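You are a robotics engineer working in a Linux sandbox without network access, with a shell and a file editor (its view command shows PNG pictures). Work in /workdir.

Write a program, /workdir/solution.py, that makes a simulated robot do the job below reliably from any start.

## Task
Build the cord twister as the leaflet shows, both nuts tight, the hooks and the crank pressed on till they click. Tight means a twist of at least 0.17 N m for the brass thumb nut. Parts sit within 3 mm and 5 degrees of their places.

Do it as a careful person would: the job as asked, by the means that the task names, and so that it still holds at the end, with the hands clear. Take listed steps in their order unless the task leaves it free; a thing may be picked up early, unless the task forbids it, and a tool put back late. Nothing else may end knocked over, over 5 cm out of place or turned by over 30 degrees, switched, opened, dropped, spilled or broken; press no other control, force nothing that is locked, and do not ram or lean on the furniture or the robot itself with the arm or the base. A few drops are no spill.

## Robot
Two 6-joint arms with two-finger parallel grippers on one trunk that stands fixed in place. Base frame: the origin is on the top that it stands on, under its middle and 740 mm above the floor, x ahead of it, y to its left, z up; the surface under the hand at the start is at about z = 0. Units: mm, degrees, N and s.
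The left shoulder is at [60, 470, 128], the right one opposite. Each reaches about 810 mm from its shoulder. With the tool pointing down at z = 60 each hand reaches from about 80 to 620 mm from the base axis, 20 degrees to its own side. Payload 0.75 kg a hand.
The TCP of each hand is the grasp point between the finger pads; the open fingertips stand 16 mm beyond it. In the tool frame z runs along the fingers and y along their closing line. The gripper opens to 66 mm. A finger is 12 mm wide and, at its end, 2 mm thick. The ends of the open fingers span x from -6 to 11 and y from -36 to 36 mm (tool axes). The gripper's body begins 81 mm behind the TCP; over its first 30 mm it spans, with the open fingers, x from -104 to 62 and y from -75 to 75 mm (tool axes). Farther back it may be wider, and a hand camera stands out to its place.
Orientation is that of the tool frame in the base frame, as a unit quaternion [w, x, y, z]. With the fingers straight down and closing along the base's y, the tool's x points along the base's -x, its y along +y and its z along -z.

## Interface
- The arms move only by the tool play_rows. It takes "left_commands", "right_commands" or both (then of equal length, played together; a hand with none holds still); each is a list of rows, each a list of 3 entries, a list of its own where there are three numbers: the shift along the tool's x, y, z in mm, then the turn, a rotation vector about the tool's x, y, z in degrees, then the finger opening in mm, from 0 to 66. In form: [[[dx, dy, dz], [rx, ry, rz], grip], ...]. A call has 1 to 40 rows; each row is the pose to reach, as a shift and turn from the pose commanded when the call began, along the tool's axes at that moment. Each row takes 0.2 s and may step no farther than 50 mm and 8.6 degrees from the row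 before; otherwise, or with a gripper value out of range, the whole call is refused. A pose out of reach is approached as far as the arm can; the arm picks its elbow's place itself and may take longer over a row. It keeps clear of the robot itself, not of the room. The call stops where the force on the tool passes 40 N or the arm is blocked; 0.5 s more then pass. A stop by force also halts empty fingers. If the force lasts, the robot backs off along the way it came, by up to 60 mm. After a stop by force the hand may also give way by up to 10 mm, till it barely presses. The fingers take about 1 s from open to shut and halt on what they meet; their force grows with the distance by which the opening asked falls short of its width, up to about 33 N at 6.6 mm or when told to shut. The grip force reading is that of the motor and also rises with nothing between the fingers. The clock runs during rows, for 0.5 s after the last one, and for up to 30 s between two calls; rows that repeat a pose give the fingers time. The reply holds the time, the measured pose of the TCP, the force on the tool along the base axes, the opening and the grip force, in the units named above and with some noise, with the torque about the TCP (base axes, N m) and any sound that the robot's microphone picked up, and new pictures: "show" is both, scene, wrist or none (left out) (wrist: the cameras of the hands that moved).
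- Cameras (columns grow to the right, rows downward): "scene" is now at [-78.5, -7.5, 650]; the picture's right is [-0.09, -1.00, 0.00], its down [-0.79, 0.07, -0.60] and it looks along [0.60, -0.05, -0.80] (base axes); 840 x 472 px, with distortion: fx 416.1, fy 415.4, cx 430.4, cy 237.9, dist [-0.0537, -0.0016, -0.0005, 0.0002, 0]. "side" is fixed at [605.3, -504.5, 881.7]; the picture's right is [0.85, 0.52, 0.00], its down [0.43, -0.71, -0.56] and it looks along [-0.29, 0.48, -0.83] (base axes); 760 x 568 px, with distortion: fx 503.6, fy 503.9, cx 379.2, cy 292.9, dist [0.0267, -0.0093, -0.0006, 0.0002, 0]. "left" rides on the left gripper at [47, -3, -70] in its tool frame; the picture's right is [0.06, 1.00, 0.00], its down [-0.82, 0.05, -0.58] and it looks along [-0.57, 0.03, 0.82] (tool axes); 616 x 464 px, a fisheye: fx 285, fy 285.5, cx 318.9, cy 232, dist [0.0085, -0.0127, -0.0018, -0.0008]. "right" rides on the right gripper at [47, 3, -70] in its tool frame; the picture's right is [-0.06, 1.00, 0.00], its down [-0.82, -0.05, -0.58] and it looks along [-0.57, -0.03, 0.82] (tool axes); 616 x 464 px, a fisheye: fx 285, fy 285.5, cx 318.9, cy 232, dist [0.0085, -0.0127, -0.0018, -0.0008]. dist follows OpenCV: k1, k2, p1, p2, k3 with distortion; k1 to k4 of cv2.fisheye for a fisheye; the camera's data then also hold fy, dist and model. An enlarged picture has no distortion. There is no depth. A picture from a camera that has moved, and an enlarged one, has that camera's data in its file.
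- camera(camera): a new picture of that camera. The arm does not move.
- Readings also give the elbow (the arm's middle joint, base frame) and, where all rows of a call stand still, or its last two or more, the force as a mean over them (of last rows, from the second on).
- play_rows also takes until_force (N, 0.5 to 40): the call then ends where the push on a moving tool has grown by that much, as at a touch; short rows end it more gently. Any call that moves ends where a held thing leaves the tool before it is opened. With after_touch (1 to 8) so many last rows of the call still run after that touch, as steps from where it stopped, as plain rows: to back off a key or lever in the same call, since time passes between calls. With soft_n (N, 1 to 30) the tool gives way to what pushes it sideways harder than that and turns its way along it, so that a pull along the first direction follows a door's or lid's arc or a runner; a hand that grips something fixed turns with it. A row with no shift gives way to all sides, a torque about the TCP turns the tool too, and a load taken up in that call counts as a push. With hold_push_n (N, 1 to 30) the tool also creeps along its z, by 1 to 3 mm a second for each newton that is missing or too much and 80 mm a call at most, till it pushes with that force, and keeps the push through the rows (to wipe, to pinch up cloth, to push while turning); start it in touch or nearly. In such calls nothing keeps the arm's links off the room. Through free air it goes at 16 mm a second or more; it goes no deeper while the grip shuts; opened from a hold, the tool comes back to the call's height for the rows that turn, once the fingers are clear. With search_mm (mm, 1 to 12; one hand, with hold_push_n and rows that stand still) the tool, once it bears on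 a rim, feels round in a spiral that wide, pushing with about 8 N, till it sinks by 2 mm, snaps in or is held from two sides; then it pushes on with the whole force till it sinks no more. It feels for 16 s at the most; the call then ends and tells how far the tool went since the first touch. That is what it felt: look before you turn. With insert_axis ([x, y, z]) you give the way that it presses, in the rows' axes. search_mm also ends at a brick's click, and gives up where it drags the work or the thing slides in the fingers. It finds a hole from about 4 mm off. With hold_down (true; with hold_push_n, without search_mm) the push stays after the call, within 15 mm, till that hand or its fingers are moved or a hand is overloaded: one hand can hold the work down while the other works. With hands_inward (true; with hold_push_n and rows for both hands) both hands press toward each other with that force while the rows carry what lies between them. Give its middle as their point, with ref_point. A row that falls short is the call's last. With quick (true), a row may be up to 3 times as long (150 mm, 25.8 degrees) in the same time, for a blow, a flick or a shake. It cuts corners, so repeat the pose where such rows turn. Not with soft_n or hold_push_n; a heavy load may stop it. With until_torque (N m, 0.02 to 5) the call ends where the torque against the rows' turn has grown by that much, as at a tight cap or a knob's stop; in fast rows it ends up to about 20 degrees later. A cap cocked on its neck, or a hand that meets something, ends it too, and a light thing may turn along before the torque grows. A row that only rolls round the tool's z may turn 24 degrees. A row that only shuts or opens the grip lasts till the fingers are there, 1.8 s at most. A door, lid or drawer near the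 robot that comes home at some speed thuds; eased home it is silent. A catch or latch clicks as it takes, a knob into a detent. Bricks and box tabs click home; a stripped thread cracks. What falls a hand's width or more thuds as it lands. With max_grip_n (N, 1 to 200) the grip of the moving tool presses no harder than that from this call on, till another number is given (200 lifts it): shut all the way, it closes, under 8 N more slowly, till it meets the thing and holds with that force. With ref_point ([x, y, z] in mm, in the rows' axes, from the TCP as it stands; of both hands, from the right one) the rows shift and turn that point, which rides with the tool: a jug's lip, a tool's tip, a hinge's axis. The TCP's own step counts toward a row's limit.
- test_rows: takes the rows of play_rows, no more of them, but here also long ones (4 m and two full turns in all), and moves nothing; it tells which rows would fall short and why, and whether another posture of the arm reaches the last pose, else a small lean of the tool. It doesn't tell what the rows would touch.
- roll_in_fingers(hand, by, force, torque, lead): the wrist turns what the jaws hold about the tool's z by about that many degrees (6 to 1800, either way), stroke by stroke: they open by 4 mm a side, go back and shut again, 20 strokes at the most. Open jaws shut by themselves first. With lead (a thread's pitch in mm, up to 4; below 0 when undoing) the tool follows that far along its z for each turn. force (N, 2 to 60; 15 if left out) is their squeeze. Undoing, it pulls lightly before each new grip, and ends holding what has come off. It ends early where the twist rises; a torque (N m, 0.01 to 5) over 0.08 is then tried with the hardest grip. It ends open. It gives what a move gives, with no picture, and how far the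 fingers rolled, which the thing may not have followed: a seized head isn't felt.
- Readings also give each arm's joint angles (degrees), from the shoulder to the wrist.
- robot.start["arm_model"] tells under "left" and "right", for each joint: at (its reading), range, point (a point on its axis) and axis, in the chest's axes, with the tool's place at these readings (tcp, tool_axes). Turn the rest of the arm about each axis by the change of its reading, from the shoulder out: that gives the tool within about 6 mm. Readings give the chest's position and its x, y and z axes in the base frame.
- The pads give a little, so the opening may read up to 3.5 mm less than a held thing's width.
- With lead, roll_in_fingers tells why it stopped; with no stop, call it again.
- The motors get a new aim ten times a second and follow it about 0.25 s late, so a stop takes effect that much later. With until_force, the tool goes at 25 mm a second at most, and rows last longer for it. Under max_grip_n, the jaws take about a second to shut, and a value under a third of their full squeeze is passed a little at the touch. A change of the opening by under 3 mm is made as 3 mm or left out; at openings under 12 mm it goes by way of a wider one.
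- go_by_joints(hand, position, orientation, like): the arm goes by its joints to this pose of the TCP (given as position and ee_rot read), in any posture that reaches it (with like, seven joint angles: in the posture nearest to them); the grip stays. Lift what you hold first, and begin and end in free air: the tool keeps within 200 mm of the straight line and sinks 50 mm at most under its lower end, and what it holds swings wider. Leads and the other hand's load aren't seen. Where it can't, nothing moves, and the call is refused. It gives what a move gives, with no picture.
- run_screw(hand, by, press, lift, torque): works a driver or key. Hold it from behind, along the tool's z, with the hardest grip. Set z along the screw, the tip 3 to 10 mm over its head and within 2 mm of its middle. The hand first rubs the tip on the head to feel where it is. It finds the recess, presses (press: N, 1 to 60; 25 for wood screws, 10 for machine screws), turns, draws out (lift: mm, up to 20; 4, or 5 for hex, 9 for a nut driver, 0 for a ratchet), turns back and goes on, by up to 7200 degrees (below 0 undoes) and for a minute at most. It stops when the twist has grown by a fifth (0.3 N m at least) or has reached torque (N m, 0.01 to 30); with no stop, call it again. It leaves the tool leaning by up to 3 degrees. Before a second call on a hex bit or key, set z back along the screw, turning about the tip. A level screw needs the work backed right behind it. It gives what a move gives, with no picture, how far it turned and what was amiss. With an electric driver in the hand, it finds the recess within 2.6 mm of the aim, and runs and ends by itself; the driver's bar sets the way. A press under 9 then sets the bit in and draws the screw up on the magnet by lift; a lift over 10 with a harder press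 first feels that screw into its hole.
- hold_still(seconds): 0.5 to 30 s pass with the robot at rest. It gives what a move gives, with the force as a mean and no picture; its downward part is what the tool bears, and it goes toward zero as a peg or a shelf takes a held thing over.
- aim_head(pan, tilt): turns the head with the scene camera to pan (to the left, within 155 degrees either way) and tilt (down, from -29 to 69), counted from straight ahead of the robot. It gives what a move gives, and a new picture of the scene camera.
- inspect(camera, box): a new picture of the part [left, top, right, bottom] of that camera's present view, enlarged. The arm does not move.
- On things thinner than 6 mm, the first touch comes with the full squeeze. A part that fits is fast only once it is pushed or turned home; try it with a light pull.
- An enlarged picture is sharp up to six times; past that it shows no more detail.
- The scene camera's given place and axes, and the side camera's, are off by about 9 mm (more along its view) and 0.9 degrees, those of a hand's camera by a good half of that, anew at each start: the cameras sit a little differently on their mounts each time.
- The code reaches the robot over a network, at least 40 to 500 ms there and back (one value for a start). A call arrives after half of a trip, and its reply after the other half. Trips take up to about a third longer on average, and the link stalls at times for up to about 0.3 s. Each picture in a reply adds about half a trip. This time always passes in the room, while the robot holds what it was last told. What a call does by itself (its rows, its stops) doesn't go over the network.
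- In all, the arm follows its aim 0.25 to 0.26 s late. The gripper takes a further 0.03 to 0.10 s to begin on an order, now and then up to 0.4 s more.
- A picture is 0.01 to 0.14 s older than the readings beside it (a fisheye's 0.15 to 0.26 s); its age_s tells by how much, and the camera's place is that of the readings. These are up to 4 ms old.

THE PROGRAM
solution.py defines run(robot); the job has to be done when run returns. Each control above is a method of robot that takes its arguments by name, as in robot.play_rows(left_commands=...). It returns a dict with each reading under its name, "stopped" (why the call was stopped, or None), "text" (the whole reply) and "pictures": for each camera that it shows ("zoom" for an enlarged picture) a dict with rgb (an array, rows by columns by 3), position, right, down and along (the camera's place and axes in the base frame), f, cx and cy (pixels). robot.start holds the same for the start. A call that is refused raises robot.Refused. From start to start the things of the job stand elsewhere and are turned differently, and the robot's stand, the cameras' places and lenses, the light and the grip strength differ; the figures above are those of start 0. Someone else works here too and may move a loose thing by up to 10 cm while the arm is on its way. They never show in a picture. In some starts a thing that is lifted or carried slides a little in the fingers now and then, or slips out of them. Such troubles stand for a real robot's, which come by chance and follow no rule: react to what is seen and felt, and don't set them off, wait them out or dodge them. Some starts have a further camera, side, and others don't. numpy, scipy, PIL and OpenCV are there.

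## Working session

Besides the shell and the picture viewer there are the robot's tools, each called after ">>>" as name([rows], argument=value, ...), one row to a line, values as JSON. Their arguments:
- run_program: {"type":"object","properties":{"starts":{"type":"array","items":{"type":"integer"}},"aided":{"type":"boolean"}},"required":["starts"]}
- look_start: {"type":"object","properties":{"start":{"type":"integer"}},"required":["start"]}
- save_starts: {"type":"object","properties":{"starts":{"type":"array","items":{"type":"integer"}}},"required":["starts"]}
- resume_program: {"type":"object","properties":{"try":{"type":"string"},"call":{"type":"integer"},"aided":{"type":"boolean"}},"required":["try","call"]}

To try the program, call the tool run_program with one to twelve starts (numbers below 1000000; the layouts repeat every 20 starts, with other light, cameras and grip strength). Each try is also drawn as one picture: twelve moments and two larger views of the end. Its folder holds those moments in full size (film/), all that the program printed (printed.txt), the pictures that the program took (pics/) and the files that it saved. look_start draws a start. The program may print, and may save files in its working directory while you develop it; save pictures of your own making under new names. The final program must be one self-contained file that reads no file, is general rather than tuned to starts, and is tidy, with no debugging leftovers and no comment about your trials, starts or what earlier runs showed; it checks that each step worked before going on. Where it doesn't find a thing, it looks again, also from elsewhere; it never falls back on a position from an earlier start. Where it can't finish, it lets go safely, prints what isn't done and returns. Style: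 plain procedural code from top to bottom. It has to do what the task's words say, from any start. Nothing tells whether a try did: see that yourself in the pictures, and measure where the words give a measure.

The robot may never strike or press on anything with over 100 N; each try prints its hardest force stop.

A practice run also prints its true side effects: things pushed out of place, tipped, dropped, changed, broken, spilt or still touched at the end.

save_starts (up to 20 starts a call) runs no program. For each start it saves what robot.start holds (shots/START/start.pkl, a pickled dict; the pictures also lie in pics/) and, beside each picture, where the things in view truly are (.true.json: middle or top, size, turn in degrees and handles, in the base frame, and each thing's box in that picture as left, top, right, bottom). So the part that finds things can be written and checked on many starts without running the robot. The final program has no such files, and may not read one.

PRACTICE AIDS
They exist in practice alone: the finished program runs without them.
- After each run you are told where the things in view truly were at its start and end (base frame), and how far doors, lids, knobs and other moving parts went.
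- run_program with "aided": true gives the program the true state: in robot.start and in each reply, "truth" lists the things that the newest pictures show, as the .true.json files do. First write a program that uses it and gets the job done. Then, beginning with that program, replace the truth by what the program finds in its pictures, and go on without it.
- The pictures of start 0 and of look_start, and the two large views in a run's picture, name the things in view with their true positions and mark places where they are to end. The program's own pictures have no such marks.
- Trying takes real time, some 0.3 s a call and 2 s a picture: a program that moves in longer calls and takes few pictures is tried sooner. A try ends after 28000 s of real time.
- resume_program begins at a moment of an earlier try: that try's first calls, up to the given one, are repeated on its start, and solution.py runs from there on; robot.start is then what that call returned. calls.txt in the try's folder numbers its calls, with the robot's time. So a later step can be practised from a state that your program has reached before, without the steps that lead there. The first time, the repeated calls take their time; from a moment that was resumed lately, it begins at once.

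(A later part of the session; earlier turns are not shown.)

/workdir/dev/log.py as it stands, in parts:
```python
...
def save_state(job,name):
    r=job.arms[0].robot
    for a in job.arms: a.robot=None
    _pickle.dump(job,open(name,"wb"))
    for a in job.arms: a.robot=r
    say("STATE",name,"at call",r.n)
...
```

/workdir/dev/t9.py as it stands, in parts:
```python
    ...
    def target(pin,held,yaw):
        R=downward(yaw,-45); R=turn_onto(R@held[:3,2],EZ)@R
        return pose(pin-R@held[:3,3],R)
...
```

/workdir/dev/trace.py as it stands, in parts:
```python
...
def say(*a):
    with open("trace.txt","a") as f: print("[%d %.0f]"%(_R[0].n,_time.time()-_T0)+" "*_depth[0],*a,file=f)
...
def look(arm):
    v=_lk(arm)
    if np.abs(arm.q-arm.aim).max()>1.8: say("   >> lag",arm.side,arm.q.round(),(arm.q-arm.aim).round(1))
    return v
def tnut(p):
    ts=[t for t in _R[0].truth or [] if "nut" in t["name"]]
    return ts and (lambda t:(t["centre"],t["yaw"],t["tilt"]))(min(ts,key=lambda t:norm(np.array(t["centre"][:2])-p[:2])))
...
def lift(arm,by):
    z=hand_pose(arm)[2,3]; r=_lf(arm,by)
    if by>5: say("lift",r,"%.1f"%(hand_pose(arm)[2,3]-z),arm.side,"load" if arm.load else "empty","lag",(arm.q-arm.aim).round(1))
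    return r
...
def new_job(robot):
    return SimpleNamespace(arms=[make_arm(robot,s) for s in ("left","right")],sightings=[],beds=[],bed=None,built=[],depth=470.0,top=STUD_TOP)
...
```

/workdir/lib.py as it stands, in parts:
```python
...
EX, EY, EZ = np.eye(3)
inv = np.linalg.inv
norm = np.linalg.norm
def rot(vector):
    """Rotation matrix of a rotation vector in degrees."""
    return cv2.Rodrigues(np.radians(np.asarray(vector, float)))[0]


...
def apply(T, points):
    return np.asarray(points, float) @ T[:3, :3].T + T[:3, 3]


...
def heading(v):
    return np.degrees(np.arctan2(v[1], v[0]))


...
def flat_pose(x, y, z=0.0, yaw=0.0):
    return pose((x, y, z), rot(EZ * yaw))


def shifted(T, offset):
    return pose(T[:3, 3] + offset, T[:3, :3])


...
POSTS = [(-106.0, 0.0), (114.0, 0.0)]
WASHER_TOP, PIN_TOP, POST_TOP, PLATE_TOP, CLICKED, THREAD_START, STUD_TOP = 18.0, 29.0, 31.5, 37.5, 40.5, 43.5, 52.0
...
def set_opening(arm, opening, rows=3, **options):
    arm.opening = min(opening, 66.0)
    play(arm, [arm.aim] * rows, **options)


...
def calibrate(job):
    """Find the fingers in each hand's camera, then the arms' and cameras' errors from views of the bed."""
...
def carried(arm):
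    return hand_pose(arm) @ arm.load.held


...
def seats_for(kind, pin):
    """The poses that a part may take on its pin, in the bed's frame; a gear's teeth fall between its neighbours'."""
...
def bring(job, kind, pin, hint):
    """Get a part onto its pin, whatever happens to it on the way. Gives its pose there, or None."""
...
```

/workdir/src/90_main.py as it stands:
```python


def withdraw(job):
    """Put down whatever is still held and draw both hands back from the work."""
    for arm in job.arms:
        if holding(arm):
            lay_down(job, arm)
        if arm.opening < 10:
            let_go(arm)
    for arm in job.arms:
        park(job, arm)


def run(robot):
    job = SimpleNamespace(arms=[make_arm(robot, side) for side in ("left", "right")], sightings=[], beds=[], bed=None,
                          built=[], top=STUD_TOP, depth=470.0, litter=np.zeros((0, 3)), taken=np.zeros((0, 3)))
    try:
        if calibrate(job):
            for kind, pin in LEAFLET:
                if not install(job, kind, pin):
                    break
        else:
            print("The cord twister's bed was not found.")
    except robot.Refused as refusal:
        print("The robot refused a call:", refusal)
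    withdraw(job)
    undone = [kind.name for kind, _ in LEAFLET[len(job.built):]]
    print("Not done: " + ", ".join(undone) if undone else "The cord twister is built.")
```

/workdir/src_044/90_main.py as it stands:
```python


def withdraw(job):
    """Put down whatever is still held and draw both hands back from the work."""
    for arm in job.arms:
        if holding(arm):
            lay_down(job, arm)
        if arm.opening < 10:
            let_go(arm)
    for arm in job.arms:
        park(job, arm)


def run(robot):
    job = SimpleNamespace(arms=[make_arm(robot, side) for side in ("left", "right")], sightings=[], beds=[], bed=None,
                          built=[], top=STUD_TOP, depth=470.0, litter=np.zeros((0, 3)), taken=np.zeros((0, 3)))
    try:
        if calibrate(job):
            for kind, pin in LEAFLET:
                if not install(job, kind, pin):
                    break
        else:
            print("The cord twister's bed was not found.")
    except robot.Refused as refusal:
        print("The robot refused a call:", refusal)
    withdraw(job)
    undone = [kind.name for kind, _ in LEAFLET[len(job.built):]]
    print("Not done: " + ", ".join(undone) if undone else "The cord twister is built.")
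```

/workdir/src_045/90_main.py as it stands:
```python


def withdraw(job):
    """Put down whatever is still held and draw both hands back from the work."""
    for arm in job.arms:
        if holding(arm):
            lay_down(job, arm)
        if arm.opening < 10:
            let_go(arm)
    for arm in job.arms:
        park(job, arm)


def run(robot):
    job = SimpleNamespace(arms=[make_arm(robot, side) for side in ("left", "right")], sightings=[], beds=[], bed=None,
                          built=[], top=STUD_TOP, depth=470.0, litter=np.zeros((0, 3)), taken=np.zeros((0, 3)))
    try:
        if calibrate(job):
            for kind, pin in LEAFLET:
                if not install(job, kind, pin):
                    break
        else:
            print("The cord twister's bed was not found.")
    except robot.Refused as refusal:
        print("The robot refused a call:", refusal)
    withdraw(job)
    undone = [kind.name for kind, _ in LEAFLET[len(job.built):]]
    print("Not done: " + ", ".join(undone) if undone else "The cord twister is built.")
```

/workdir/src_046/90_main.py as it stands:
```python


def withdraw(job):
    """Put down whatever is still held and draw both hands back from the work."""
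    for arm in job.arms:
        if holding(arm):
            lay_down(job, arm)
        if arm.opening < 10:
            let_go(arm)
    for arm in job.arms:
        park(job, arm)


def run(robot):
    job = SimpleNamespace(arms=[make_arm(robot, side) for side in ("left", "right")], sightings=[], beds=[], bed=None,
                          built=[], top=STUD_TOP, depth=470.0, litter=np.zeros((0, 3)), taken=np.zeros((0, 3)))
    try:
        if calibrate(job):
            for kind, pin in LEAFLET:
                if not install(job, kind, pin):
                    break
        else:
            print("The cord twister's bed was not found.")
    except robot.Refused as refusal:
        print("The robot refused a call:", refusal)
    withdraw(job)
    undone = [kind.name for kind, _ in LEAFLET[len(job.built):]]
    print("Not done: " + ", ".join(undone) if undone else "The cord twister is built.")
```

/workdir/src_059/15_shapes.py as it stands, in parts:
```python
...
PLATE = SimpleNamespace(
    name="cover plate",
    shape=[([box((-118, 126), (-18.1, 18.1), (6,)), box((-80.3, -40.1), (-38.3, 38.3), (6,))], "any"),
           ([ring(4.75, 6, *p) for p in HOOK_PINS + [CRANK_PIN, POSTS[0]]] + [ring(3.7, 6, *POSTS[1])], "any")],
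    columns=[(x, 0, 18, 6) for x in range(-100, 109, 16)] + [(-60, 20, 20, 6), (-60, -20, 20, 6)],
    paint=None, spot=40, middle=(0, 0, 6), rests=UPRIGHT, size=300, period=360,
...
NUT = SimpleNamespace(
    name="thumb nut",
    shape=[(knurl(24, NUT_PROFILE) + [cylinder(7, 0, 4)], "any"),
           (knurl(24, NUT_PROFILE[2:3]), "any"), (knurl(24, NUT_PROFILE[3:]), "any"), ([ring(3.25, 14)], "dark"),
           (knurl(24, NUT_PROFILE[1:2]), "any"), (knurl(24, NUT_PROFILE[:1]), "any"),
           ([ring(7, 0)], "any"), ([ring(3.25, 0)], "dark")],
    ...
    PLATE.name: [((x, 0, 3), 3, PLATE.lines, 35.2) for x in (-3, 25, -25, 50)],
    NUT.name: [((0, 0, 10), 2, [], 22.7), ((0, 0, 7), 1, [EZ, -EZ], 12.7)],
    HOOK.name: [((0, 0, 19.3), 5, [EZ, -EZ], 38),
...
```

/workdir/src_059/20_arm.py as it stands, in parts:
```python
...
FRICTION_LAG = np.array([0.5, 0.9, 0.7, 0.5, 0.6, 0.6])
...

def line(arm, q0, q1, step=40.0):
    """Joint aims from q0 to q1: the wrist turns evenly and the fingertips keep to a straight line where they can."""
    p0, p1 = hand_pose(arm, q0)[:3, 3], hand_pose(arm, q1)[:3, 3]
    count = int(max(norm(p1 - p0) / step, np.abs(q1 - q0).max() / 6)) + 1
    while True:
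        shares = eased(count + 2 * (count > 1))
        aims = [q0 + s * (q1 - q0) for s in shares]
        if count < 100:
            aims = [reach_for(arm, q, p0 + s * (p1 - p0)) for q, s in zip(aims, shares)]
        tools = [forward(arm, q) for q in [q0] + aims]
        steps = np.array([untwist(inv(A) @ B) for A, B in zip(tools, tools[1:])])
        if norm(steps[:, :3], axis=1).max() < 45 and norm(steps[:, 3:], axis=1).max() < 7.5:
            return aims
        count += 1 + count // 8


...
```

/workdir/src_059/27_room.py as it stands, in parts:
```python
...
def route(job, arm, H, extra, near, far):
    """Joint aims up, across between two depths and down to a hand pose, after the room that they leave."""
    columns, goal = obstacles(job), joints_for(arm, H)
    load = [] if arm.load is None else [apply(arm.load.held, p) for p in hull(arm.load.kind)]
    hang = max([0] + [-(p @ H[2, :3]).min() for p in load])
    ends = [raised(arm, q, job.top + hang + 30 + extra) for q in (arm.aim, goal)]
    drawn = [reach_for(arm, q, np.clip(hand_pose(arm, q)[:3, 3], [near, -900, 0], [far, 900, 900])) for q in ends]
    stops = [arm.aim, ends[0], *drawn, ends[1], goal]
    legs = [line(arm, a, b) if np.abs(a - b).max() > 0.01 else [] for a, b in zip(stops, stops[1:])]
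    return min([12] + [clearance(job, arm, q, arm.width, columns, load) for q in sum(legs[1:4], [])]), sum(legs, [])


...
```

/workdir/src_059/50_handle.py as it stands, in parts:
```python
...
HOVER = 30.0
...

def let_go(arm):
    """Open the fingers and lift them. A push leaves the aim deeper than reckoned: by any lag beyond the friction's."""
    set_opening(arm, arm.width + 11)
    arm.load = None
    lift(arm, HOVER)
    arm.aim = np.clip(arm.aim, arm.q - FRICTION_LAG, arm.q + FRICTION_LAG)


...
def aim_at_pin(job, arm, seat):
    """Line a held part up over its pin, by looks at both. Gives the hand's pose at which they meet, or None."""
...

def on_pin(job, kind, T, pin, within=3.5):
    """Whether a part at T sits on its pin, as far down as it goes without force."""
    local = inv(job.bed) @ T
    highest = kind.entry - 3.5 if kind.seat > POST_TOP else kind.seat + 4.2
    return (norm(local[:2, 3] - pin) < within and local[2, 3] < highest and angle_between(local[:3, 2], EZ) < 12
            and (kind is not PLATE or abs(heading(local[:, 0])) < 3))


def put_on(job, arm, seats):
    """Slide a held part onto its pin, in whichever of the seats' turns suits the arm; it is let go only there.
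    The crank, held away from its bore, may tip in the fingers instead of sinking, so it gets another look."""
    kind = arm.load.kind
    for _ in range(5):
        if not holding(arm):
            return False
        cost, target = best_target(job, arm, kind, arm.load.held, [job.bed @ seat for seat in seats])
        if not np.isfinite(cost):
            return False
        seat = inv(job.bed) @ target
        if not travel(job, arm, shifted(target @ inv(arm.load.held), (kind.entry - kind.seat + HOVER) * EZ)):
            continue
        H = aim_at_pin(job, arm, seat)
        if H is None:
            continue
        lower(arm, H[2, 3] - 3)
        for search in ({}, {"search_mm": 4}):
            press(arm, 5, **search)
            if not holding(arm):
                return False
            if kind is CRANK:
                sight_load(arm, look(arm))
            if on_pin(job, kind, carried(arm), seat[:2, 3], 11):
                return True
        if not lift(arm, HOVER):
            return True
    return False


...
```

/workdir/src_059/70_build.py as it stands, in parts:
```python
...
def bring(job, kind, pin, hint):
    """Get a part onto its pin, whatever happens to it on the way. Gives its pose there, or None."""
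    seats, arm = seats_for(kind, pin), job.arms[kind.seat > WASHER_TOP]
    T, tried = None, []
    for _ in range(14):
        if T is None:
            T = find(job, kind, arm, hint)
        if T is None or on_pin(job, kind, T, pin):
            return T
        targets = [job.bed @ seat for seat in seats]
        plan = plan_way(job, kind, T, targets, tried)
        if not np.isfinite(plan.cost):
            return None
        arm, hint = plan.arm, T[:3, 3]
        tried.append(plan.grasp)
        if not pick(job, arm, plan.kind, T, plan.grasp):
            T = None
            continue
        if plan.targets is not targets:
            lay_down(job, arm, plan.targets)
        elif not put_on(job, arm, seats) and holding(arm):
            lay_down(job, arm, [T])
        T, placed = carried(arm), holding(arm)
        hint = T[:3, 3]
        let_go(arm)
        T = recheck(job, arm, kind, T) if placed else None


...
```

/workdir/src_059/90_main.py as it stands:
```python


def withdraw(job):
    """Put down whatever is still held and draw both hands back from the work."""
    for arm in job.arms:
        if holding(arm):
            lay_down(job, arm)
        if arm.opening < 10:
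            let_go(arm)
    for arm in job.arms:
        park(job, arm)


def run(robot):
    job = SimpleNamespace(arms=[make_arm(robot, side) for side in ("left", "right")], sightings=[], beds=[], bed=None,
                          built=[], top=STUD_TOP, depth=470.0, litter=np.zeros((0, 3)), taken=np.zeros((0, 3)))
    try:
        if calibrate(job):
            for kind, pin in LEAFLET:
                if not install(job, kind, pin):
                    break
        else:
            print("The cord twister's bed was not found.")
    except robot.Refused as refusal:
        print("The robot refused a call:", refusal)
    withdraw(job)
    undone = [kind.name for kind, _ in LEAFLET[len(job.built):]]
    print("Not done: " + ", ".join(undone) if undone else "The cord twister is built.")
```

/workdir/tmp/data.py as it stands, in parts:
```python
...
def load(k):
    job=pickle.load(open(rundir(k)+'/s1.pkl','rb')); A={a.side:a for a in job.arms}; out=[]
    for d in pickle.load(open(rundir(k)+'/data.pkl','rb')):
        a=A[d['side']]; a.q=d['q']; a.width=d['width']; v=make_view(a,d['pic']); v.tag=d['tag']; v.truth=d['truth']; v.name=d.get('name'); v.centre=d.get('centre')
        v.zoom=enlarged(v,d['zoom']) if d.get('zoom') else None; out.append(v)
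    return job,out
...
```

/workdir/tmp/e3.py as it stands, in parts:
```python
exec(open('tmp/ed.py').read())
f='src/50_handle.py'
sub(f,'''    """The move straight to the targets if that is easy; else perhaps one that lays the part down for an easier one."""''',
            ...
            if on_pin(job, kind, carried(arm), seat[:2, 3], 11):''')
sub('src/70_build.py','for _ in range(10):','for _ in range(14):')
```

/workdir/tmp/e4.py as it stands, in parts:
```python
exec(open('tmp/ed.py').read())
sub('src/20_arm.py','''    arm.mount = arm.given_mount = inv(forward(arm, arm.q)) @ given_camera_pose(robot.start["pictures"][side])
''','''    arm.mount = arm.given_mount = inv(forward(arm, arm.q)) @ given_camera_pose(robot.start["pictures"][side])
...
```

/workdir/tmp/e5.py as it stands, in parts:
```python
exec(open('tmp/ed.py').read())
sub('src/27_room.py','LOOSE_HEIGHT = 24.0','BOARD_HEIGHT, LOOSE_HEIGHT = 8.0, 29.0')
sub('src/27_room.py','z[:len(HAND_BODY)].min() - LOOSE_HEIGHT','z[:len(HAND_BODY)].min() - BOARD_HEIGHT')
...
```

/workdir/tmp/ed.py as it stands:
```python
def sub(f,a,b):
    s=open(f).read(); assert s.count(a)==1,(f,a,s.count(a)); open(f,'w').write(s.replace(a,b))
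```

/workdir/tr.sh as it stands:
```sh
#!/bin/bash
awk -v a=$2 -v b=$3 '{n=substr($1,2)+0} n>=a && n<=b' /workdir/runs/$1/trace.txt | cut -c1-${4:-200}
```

```bash
cd /workdir && grep -h -A1 "press 5" runs/04[4-9]*/trace.txt runs/05*/trace.txt | grep -B1 "lift" | grep -v "^--" | cut -c1-150 | paste - - | cut -c1-230; echo; grep -h -A3 "press 5" runs/04[4-9]*/trace.txt runs/05*/trace.txt | grep "lift.*empty" | awk '{print int($5/3)*3}' | sort -n | uniq -c | tr '\n' ';'; echo; grep -H "lift False" runs/04[4-9]*/trace.txt runs/05*/trace.txt | cut -c1-140 | head -20; ./tr.sh 052_start49 440 520 190 | grep -E "load s|bed s|lower|press|lag|MOVED"
```

```text
[442 719]   press 5 [ 257.1 -105.2   53.2] t2 h-34 F[7.3 8.1 7.6] 	[443 722]   lift True 14.3 right load lag [ 0.6  1.1  1.6 -0.  -0.   0.1]
[460 801]   press 5 [264.4 -95.7  38. ] t2 h-33 F[-0.4 -1.   3.3] 	[461 804]   lift True 19.5 right load lag [ 0.   1.1  0.5 -0.1 -0.2  0.1]
[205 349]   press 5 [193.3 -39.1  22.2] t1 h30 F[-0.7  0.4  0.9] 	[206 352]   lift True 16.4 left load lag [-0.   1.   0.9  0.1 -0.4  0.1]
[225 418]   press 5 [192.2 -44.8  28.9] t1 h30 F[-6.6 20.2  9.7] 	[226 421]   lift True 13.5 left load lag [-0.7  1.8  0.1 -0.2 -1.   0.1]
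[246 502]   press 5 [187.6 -40.9  29. ] t2 h31 F[ 2.  -5.3  6.8] 	[247 505]   lift True 10.2 left load lag [ 0.4  1.6  0.9  0.1  0.1 -0.4]
[263 576]   press 5 [190.  -49.1  30.1] t3 h29 F[-6.7 15.7  7.6] 	[264 578]   lift True 11.9 left load lag [-1.5  1.7  0.4 -0.1 -0.7  0.2]
[279 485]   press 5 [214.5 -34.7  24.9] t2 h-43 F[-3.6 11.8 -2.6] 	[280 488]   lift True 15.9 left load lag [-0.   1.   0.9 -0.  -0.4  0. ]
[204 304]   press 5 [202.   45.1  23.1] t1 h12 F[-0.4  0.3  1.2] 	[205 306]   lift True 18.4 left load lag [-0.   1.3  0.4  0.  -0.2  0.2]
[432 771]   press 5 [263.6  32.3  37.4] t3 h11 F[-0.3 -1.7  9.3] 	[433 776]   lift True 10.0 right load lag [ 0.   1.4  1.2 -0.  -1.9 -0.3]
[1009 2325]   press 5 [270.5  44.1  49.2] t2 h82 F[-1.6  5.7  5.9] 	[1010 2328]   lift True 12.8 left load lag [-0.1  1.7  0.7  0.5 -0.6  0.4]
[436 926]   press 5 [170.   15.   52.5] t2 h13 F[-1.1 -4.   4.8] 	[437 930]   lift True 13.4 right load lag [ 0.   1.5  0.6 -0.1  0.4 -0. ]
[961 2253]   press 5 [296.2  42.6  57.1] t3 h-120 F[-12.2 -12.7   7.2] 	[962 2257]   lift True 13.8 right load lag [-1.2  1.3  0.6 -0.7 -0.8 -0.3]
[116 194]   press 5 [366.9 -16.6  22.5] t2 h-1 F[ 6.7 -7.4  3.7] 	[117 196]   lift True 20.7 left load lag [ 0.   0.6  0.7 -0.  -0.3 -0. ]
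[340 509]   press 5 [225.5  28.   29.6] t1 h0 F[-2.2 -7.4  9.8] 	[341 511]   lift True 14.0 right load lag [ 0.1  1.5  0.5  0.  -0.6 -0.2]
[261 374]   press 5 [250.3  45.   25.4] t2 h-34 F[ 6.1 -8.2  9.1] 	[262 377]   lift True 10.9 left load lag [ 1.   1.4  1.6  0.2 -0.4 -0.2]
[1223 2749]   press 5 [323.9 -32.3  55.5] t1 h-88 F[-8.6 12.2  5.7] 	[1224 2752]   lift True 12.7 left load lag [ 0.6  1.4  0.6 -0.3 -0.1  0.1]
[1258 2988]   press 5 [322.9 -33.8  52.8] t1 h-102 F[ 11.2 -13.4   9. ] 	[1259 2991]   lift True 10.8 left load lag [-0.1  0.8  2.  -0.9 -0.4  0.5]
[1319 3120]   press 5 [324.2 -28.7  61.5] t2 h-155 F[ 4.1 10.1  6.8] 	[1320 3123]   lift False 4.6 left load lag [ 1.9  2.   0.7  1.   0.  -1.4]
[451 722]   press 5 [178.8 -80.2  49.8] t2 h-73 F[2.2 7.  6.5] 	[452 725]   lift True 17.0 right load lag [ 0.1  0.9  1.4 -0.1 -0.2  0.4]
[471 785]   press 5 [162.3 -72.9  47.6] t2 h-104 F[-0.1 -0.3  0.4] 	[472 787]   lift True 21.2 right load lag [ 0.1  0.8  0.6 -0.2 -0.2  0.4]
[492 841]   press 5 [167.3 -70.4  45.8] t2 h-104 F[-0.1 -0.5  2.3] 	[493 844]   lift True 20.5 right load lag [-0.   0.9  0.6 -0.2 -0.2  0.1]
[276 450]   press 5 [341.5  58.7  24.4] t1 h-5 F[-2.1  3.6  1.9] 	[277 455]   lift True 16.6 left load lag [-0.1  1.3  0.4  0.  -0.2 -0.1]

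      9 0;     29 3;     63 6;    136 9;    133 12;    113 15;     57 18;     27 21;      7 24;      7 27;      4 30;
runs/044_start1378/trace.txt:[846 1863]  lift False 5.7 right empty lag [ 0.   2.1  1.3 -0.5 -1.1 -0.8]
runs/044_start1378/trace.txt:[869 1919]  lift False 5.5 right empty lag [ 0.2  1.8  1.6 -0.1 -1.4  0.1]
runs/044_start80/trace.txt:[946 2179]  lift False 4.5 right empty lag [-0.   1.8  1.7  0.1 -1.2  0. ]
runs/044_start83/trace.txt:[761 1613]  lift False 3.0 right empty lag [ 0.1  1.4  2.4 -0.  -1.7  0. ]
runs/044_start83/trace.txt:[825 1740]  lift False 4.6 right empty lag [ 0.2  1.4  2.4  0.1 -2.   0.2]
runs/044_start83/trace.txt:[963 2003]  lift False 4.4 left empty lag [-0.3  1.8  1.6 -0.  -1.7  0.1]
runs/044_start87/trace.txt:[747 1534]  lift False 4.4 right empty lag [ 0.1  1.7  2.   0.3 -1.7 -0.1]
runs/044_start87/trace.txt:[806 1645]  lift False 5.2 right empty lag [ 0.   2.1  1.6  0.1 -1.4 -0.1]
runs/044_start87/trace.txt:[892 1811]  lift False 5.2 right empty lag [-0.1  1.9  1.6 -0.1 -1.3  0.3]
runs/044_start89/trace.txt:[1073 2573]  lift False 5.1 right empty lag [ 0.   2.   1.7 -0.  -1.6  0.1]
runs/044_start92/trace.txt:[811 1843]  lift False 4.9 right empty lag [-0.   1.5  1.8  0.  -1.6 -1. ]
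runs/044_start92/trace.txt:[899 2057]  lift False 5.1 right empty lag [ 0.   1.5  1.9 -0.1 -2.  -0. ]
runs/044_start95/trace.txt:[828 1862]  lift False 3.2 right empty lag [ 0.1  1.3  2.6 -0.1 -2.  -0. ]
runs/044_start95/trace.txt:[871 1951]  lift False 5.4 right empty lag [ 0.   2.   1.2 -0.5 -1.3  1. ]
runs/044_start95/trace.txt:[893 2003]  lift False 3.8 right empty lag [-0.   1.6  2.  -0.  -1.6 -0. ]
runs/044_start97/trace.txt:[1073 2580]  lift False 5.5 right empty lag [-0.1  2.   1.6 -0.3 -1.3  0.1]
runs/044_start97/trace.txt:[1163 2784]  lift False 4.7 right empty lag [-0.   2.2  1.8  0.  -1.5  0. ]
runs/044_start97/trace.txt:[1309 3180]  lift False 2.7 right empty lag [-0.1  1.5  2.6  0.1 -2.8  0.1]
runs/044_start98/trace.txt:[1005 2159]  lift False 3.9 right empty lag [-0.1  1.8  2.1 -0.1 -1.6 -0.1]
runs/044_start98/trace.txt:[1112 2382]  lift False 3.2 right empty lag [-0.2  1.7  2.   0.  -1.6 -0.1]
[440 662]   load s0.95 n192 [ 0.8  0.3 -4.8] turn [-0.5  0.3 13.5] [168.9 -83.6  86.1] t0 h-58 | err [ 0.8 -1.6  1.1] true t1 y-119.0
[446 676]   load s0.95 n189 [ 0.9  0.2 -4.9] turn [ 0.1 -0.  15.2] [168.2 -82.1  63.2] t2 h-73 | err [ 1.1 -1.3  1.2] true t2 y-119.0
[449 683]   lower False off 4.1
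[450 688]   press 5 [168.3 -81.1  53.3] t1 h-73 F[-0.2  2.6  7.9] 
[451 722]   press 5 [178.8 -80.2  49.8] t2 h-73 F[2.2 7.  6.5] 
[452 725]   lift True 17.0 right load lag [ 0.1  0.9  1.4 -0.1 -0.2  0.4]
[456 731]   load s0.95 n184 [ 0.9  0.2 -5.1] turn [ 0.8  4.4 14. ] [164.7 -90.3  73.9] t6 h-89 | err [ 0.8 -1.6  0.9] true t6 y-119.0
[465 751]   load s0.95 n186 [ 1.   0.2 -5.1] turn [ 1.1  0.  14.8] [167.9 -82.9  59.2] t2 h-104 | err [ 0.8 -2.1  1.2] true t2 y-119.0
[469 759]   lower False off 3.0
[470 763]   press 5 [168.5 -81.2  52.8] t2 h-104 F[0.6 2.4 6. ] 
[471 785]   press 5 [162.3 -72.9  47.6] t2 h-104 F[-0.1 -0.3  0.4] 
[472 787]   lift True 21.2 right load lag [ 0.1  0.8  0.6 -0.2 -0.2  0.4]
[476 791]   load s0.98 n180 [ 1.   0.2 -5.8] turn [ 0.3  6.9 -0.5] [167.4 -85.8  78.4] t8 h-104 | err [ 0.6 -1.9  0.4] true t8 y-119.0
[481 801]   load s0.96 n176 [ 1.   0.2 -5.8] turn [0.1 0.1 0. ] [167.9 -82.5  62.1] t2 h-104 | err [ 0.9 -1.7  1.1] true t2 y-119.0
[486 810]   load s0.98 n181 [ 1.   0.2 -5.8] turn [-0.  -0.1 -0. ] [168.9 -81.9  63.5] t2 h-104 | err [ 0.9 -2.1  0.5] true t2 y-119.0
[490 818]   lower False off 2.8
[491 822]   press 5 [171.  -78.1  52. ] t2 h-104 F[1.6 4.1 7.7] 
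[492 841]   press 5 [167.3 -70.4  45.8] t2 h-104 F[-0.1 -0.5  2.3] 
[493 844]   lift True 20.5 right load lag [-0.   0.9  0.6 -0.2 -0.2  0.1]
[497 849]   load s0.94 n174 [ 0.9  0.2 -6.7] turn [-0.3 12.1 -0.2] [167.6 -85.9  79.1] t13 h-104 | err [ 1.  -1.4  1. ] true t13 y-120.0
[501 855]   load s0.96 n176 [ 1.   0.2 -6.9] turn [-0.1  0.1 -0.1] [168.9 -83.8  81.6] t0 h-105 | err [ 0.9 -1.8  0.6] true t0 y-120.0
[508 869]   load s0.96 n176 [ 0.9  0.2 -6.8] turn [-0.  -0.  -0.1] [170.1 -81.6  63.7] t2 h-104 | err [ 1.1 -1.8  0.7] true t1 y-120.0
[512 877]   lower False off 3.0
[513 882]   press 5 [169.6 -80.1  52. ] t1 h-104 F[1.  1.7 7.7] 
[514 902]   press 5 [166.3 -84.4  43.2] t1 h-105 F[ 0.4 -0.7  3.5] 
[516 904]  lift True 21.1 right empty lag [-0.1  0.8  0.7  0.3 -0.5 -0.8]
[519 907]  bed s0.98 n217 [-2.4  1.1  0.4  0.   0.  -0.1]
```

```bash
cd /workdir && cat > tmp/e6.py <<'EOF'
exec(open('tmp/ed.py').read())
F='src/50_handle.py'
sub(F,'''def let_go(arm):
    """Open the fingers and lift them. A push leaves the aim deeper than reckoned: by any lag beyond the friction's."""
    set_opening(arm, arm.width + 11)
    arm.load = None
    lift(arm, HOVER)
    arm.aim = np.clip(arm.aim, arm.q - FRICTION_LAG, arm.q + FRICTION_LAG)
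''','''# A push slides a part that has missed its pin away from the shoulder, so the tries after a miss begin nearer to it.
NUDGES = [(0, 0, 0), (-1.4, 0, 0), (-1.2, 1, 0), (-1.2, -1, 0), (-2.6, 0, 0), (-1.2, 2, 0), (-1.2, -2, 0)]


def back_off(arm):
    """Lift the hand. A push leaves the aim deeper than reckoned: by any lag beyond the friction's."""
    risen = lift(arm, HOVER)
    arm.aim = np.clip(arm.aim, arm.q - FRICTION_LAG, arm.q + FRICTION_LAG)
    return risen


def let_go(arm):
    set_opening(arm, arm.width + 11)
    arm.load = None
    back_off(arm)
''')
sub(F,'''def on_pin(job, kind, T, pin, within=3.5):''','''def on_pin(job, kind, T, pin, within=3.5, above=4.2):''')
sub(F,'''else kind.seat + 4.2
''','''else kind.seat + above
''')
sub(F,'''    The crank, held away from its bore, may tip in the fingers instead of sinking, so it gets another look."""
    kind = arm.load.kind
    for _ in range(5):
''','''    The crank, held away from its bore, may tip in the fingers instead of sinking, so it gets another look.
    A nut would tip while feeling round for its stud, so it is only set on anew."""
    kind, missed = arm.load.kind, 0
    for _ in NUDGES:
''')
sub(F,'''        H = aim_at_pin(job, arm, seat)
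''','''        nudge = rot(EZ * heading(target[:3, 3] - arm.points[1])) @ NUDGES[missed]
        H = aim_at_pin(job, arm, inv(job.bed) @ shifted(target, nudge))
''')
sub(F,'''        for search in ({}, {"search_mm": 4}):
''','''        for search in [{}] if kind is NUT else [{}, {"search_mm": 4}]:
''')
sub(F,'''seat[:2, 3], 11):
                return True
        if not lift(arm, HOVER):
            return True
''','''seat[:2, 3], 4.5 if kind is NUT else 11):
                return True
        if not (back_off(arm) or back_off(arm)):
            return True
        missed += 1
''')
sub('src/70_build.py','''    """Get a part onto its pin, whatever happens to it on the way. Gives its pose there, or None."""''','''    """Get a part onto its pin, whatever happens to it on the way. Gives its pose there, or None.
    The plate's glare can make it look larger, and so higher, than it is."""''')
sub('src/70_build.py','''on_pin(job, kind, T, pin):
            return T''','''on_pin(job, kind, T, pin, above=8 if kind is PLATE else 4.2):
            return T''')
sub('src/15_shapes.py','''((0, 0, 7), 1, [EZ, -EZ], 12.7)],''','''((0, 0, 7), 1, [EZ, -EZ], 12.7), ((0, 0, 4.5), 4, [], 22.7)],''')
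sub('src/27_room.py','''after the room that they leave."""''','''after the room that they leave.
    A part is carried at a gentle pace."""''')
sub('src/27_room.py','''    legs = [line(arm, a, b) if np.abs(a - b).max() > 0.01 else [] for a, b in zip(stops, stops[1:])]''','''    legs = [line(arm, a, b, 16 if load else 40) if norm(a - b) > 0.01 else [] for a, b in zip(stops, stops[1:])]''')
sub('src/20_arm.py','def line(arm, q0, q1, step=40.0):','def line(arm, q0, q1, step):')
EOF
cat tmp/ed.py; grep -n "[^_a-z]line(" src/*.py dev/t16.py dev/trace.py dev/log.py dev/real.py; python3 tmp/e6.py; diff -r src_059 src | grep -c '^>' ; cat dev/t16.py dev/real.py; cat dev/t21.py | head -50
```

```text
def sub(f,a,b):
    s=open(f).read(); assert s.count(a)==1,(f,a,s.count(a)); open(f,'w').write(s.replace(a,b))
src/20_arm.py:141:def line(arm, q0, q1, step=40.0):
src/25_moves.py:25:    play(arm, line(arm, arm.aim, raised(arm, arm.aim, height), 12))
src/25_moves.py:38:    return play(arm, line(arm, arm.aim, centre, 12) + swings + [centre])
src/27_room.py:58:    legs = [line(arm, a, b) if np.abs(a - b).max() > 0.01 else [] for a, b in zip(stops, stops[1:])]
32
_cal=calibrate
def calibrate(job):
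    ok=_cal(job); say("cal",ok,[round(a.gain*255,2) for a in job.arms],len(job.sightings),len(job.beds),ok and untwist(job.bed)[[0,1,5]]); save_state(job,"s0.pkl"); return ok
_ins=install
def install(job,kind,pin):
    ok=_ins(job,kind,pin)
    if ok: save_state(job,"s%d.pkl"%len(job.built))
    return ok
main=run
_rng=[None]; _drop=[False]
_mo=move_over
def move_over(job,arm,H):
    if _drop[0] and holding(arm):
        kind=arm.load.kind; r=_rng[0]; cols=obstacles(job)
        for _ in range(60):
            local=np.array([r.uniform(-105,110),r.choice([-1,1])*(r.uniform(17,30) if kind is NUT else r.uniform(26,42) if kind.seat==CLICKED else r.uniform(0,35)),0])
            R=(hand_pose(arm) if r.random()<.7 else H)[:3,:3]; R=rot(EZ*r.uniform(-60,60))@R
            D=anchored(apply(arm.load.held,kind.middle),apply(job.bed,local),R)
            low=min(D[2,3],apply(D@arm.load.held,np.vstack(hull(kind)))[:,2].min())
            D=shifted(D,EZ*(58-low))
            if joint_margin(arm,D)>5 and clearance(job,arm,joints_for(arm,D),arm.width+14,cols,[apply(arm.load.held,p) for p in hull(kind)])>5: break
        else: return _mo(job,arm,H)
        _drop[0]=False
        _mo(job,arm,D); set_opening(arm,arm.width+14); lift(arm,40); close_fingers(arm)
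        arm.robot.camera(camera="scene"); p=hand_pose(arm)[:3,3]
        ts=sorted((t for t in _R[0].truth if C0[kind.name][1] in t["name"]),key=lambda t:norm(t["centre"][:2]-p[:2]))
        say("#### DROP",kind.name,"bed-local",local,[(apply(inv(job.bed),t["centre"]).round().tolist(),t["tilt"]) for t in ts[:2]])
        return False
    return _mo(job,arm,H)
def main(robot):
    job=new_job(robot); job.litter=job.taken=np.zeros((0,3))
    _rng[0]=np.random.default_rng(int(abs(robot.start["left_position"][0]*10)))
    calibrate(job); save_state(job,"s0.pkl")
    for n,(kind,pin) in enumerate(LEAFLET):
        _drop[0]=n in (1,3,5,7,8,9,10,11,12)
        if not install(job,kind,pin):
            print("FAIL",kind.name); break
        save_state(job,"s%d.pkl"%(n+1))
    withdraw(job); print(len(job.built))
```

```bash
cd /workdir && cat > dev/t22.py <<'EOF'

_err=[np.zeros(3)]; _tries=[0]
_aap=aim_at_pin
def aim_at_pin(job,arm,seat):
    _tries[0]+=1
    return _aap(job,arm,shifted(seat,_err[0]))
def main(robot):
    job=new_job(robot); job.litter=job.taken=np.zeros((0,3)); job.top=58
    rng=np.random.default_rng(int(abs(robot.start["left_position"][0]*10)))
    calibrate(job); save_state(job,"s0.pkl")
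    for post in POSTS:
        seats=seats_for(NUT,post); n=[0]
        _po=globals()["put_on"]
        def repeated(job,arm,seats):
            while True:
                k=n[0]; n[0]+=1
                radial=heading(apply(job.bed,(*post,0))-arm.points[1]); way=rng.uniform(0,360); size=[0,1,1,1.6,0][min(k,4)]
                _err[0]=rot(EZ*(radial+way-heading(job.bed[:,0])))@EX*size; _tries[0]=0
                ok=_po(job,arm,seats); arm.robot.camera(camera=arm.side)
                say("#### TRIAL",k,"err",(rot(EZ*way)@EX*size)[:2],"tries",_tries[0],ok,tnut(carried(arm)[:3,3]))
                if k>=4 or not ok: return ok
                back_off(arm) or back_off(arm)
        globals()["put_on"]=repeated
        T=bring(job,NUT,post,None)
        globals()["put_on"]=_po
        if T is None: print("FAIL"); break
        job.built.append((NUT,flat_pose(*post,THREAD_START,0)))
    print(len(job.built))
EOF
./build.sh src/90_main.py dev/real.py dev/log.py dev/trace.py dev/t22.py; python3 -c "import solution"; cat dev/log.py | tail -20
```

```text
    r=job.arms[0].robot
    for a in job.arms: a.robot=None
    _pickle.dump(job,open(name,"wb"))
    for a in job.arms: a.robot=r
    say("STATE",name,"at call",r.n)
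def load_state(robot,path):
    job=_pickle.load(open(path,"rb"))
    for a in job.arms: a.robot=robot
    return job
def zoom_at(arm,view,p,size=40):
    c=apply(inv(camera_pose(view)),p); uv=pixels(view.lens,c); h=max(52,size/2/norm(c)*285)
    b=[int(max(uv[0]-h,0)),int(max(uv[1]-h,0)),int(min(uv[0]+h,615)),int(min(uv[1]+h,463))]
    return arm.robot.inspect(camera=arm.side,box=b)["pictures"]["zoom"]
def P(arm,label,H=None):
    h=hand_pose(arm); print(label,"z%.1f"%h[2,3],"" if H is None else "d%s"%(h[:3,3]-H[:3,3]),"F",np.array(arm.reply[arm.side+"_ft_force"]),"w",arm.width,txt(arm))
def near(robot,name,p):
    t=min((t for t in robot.truth if name in t["name"]),key=lambda t:norm(np.array(t["centre"][:2])-p[:2])); return t["centre"],t["yaw"],t["tilt"]
def lying(p,yaw,roll,c): return pose(p,rot(EZ*yaw)@rot(EY*90)@rot(EZ*roll))@pose(-np.array(c))
def snd(arm):
    t=arm.reply["text"]; return [l for l in t.split("\n") if not l.startswith(("left_","right_","chest","head","time_s"))]
```

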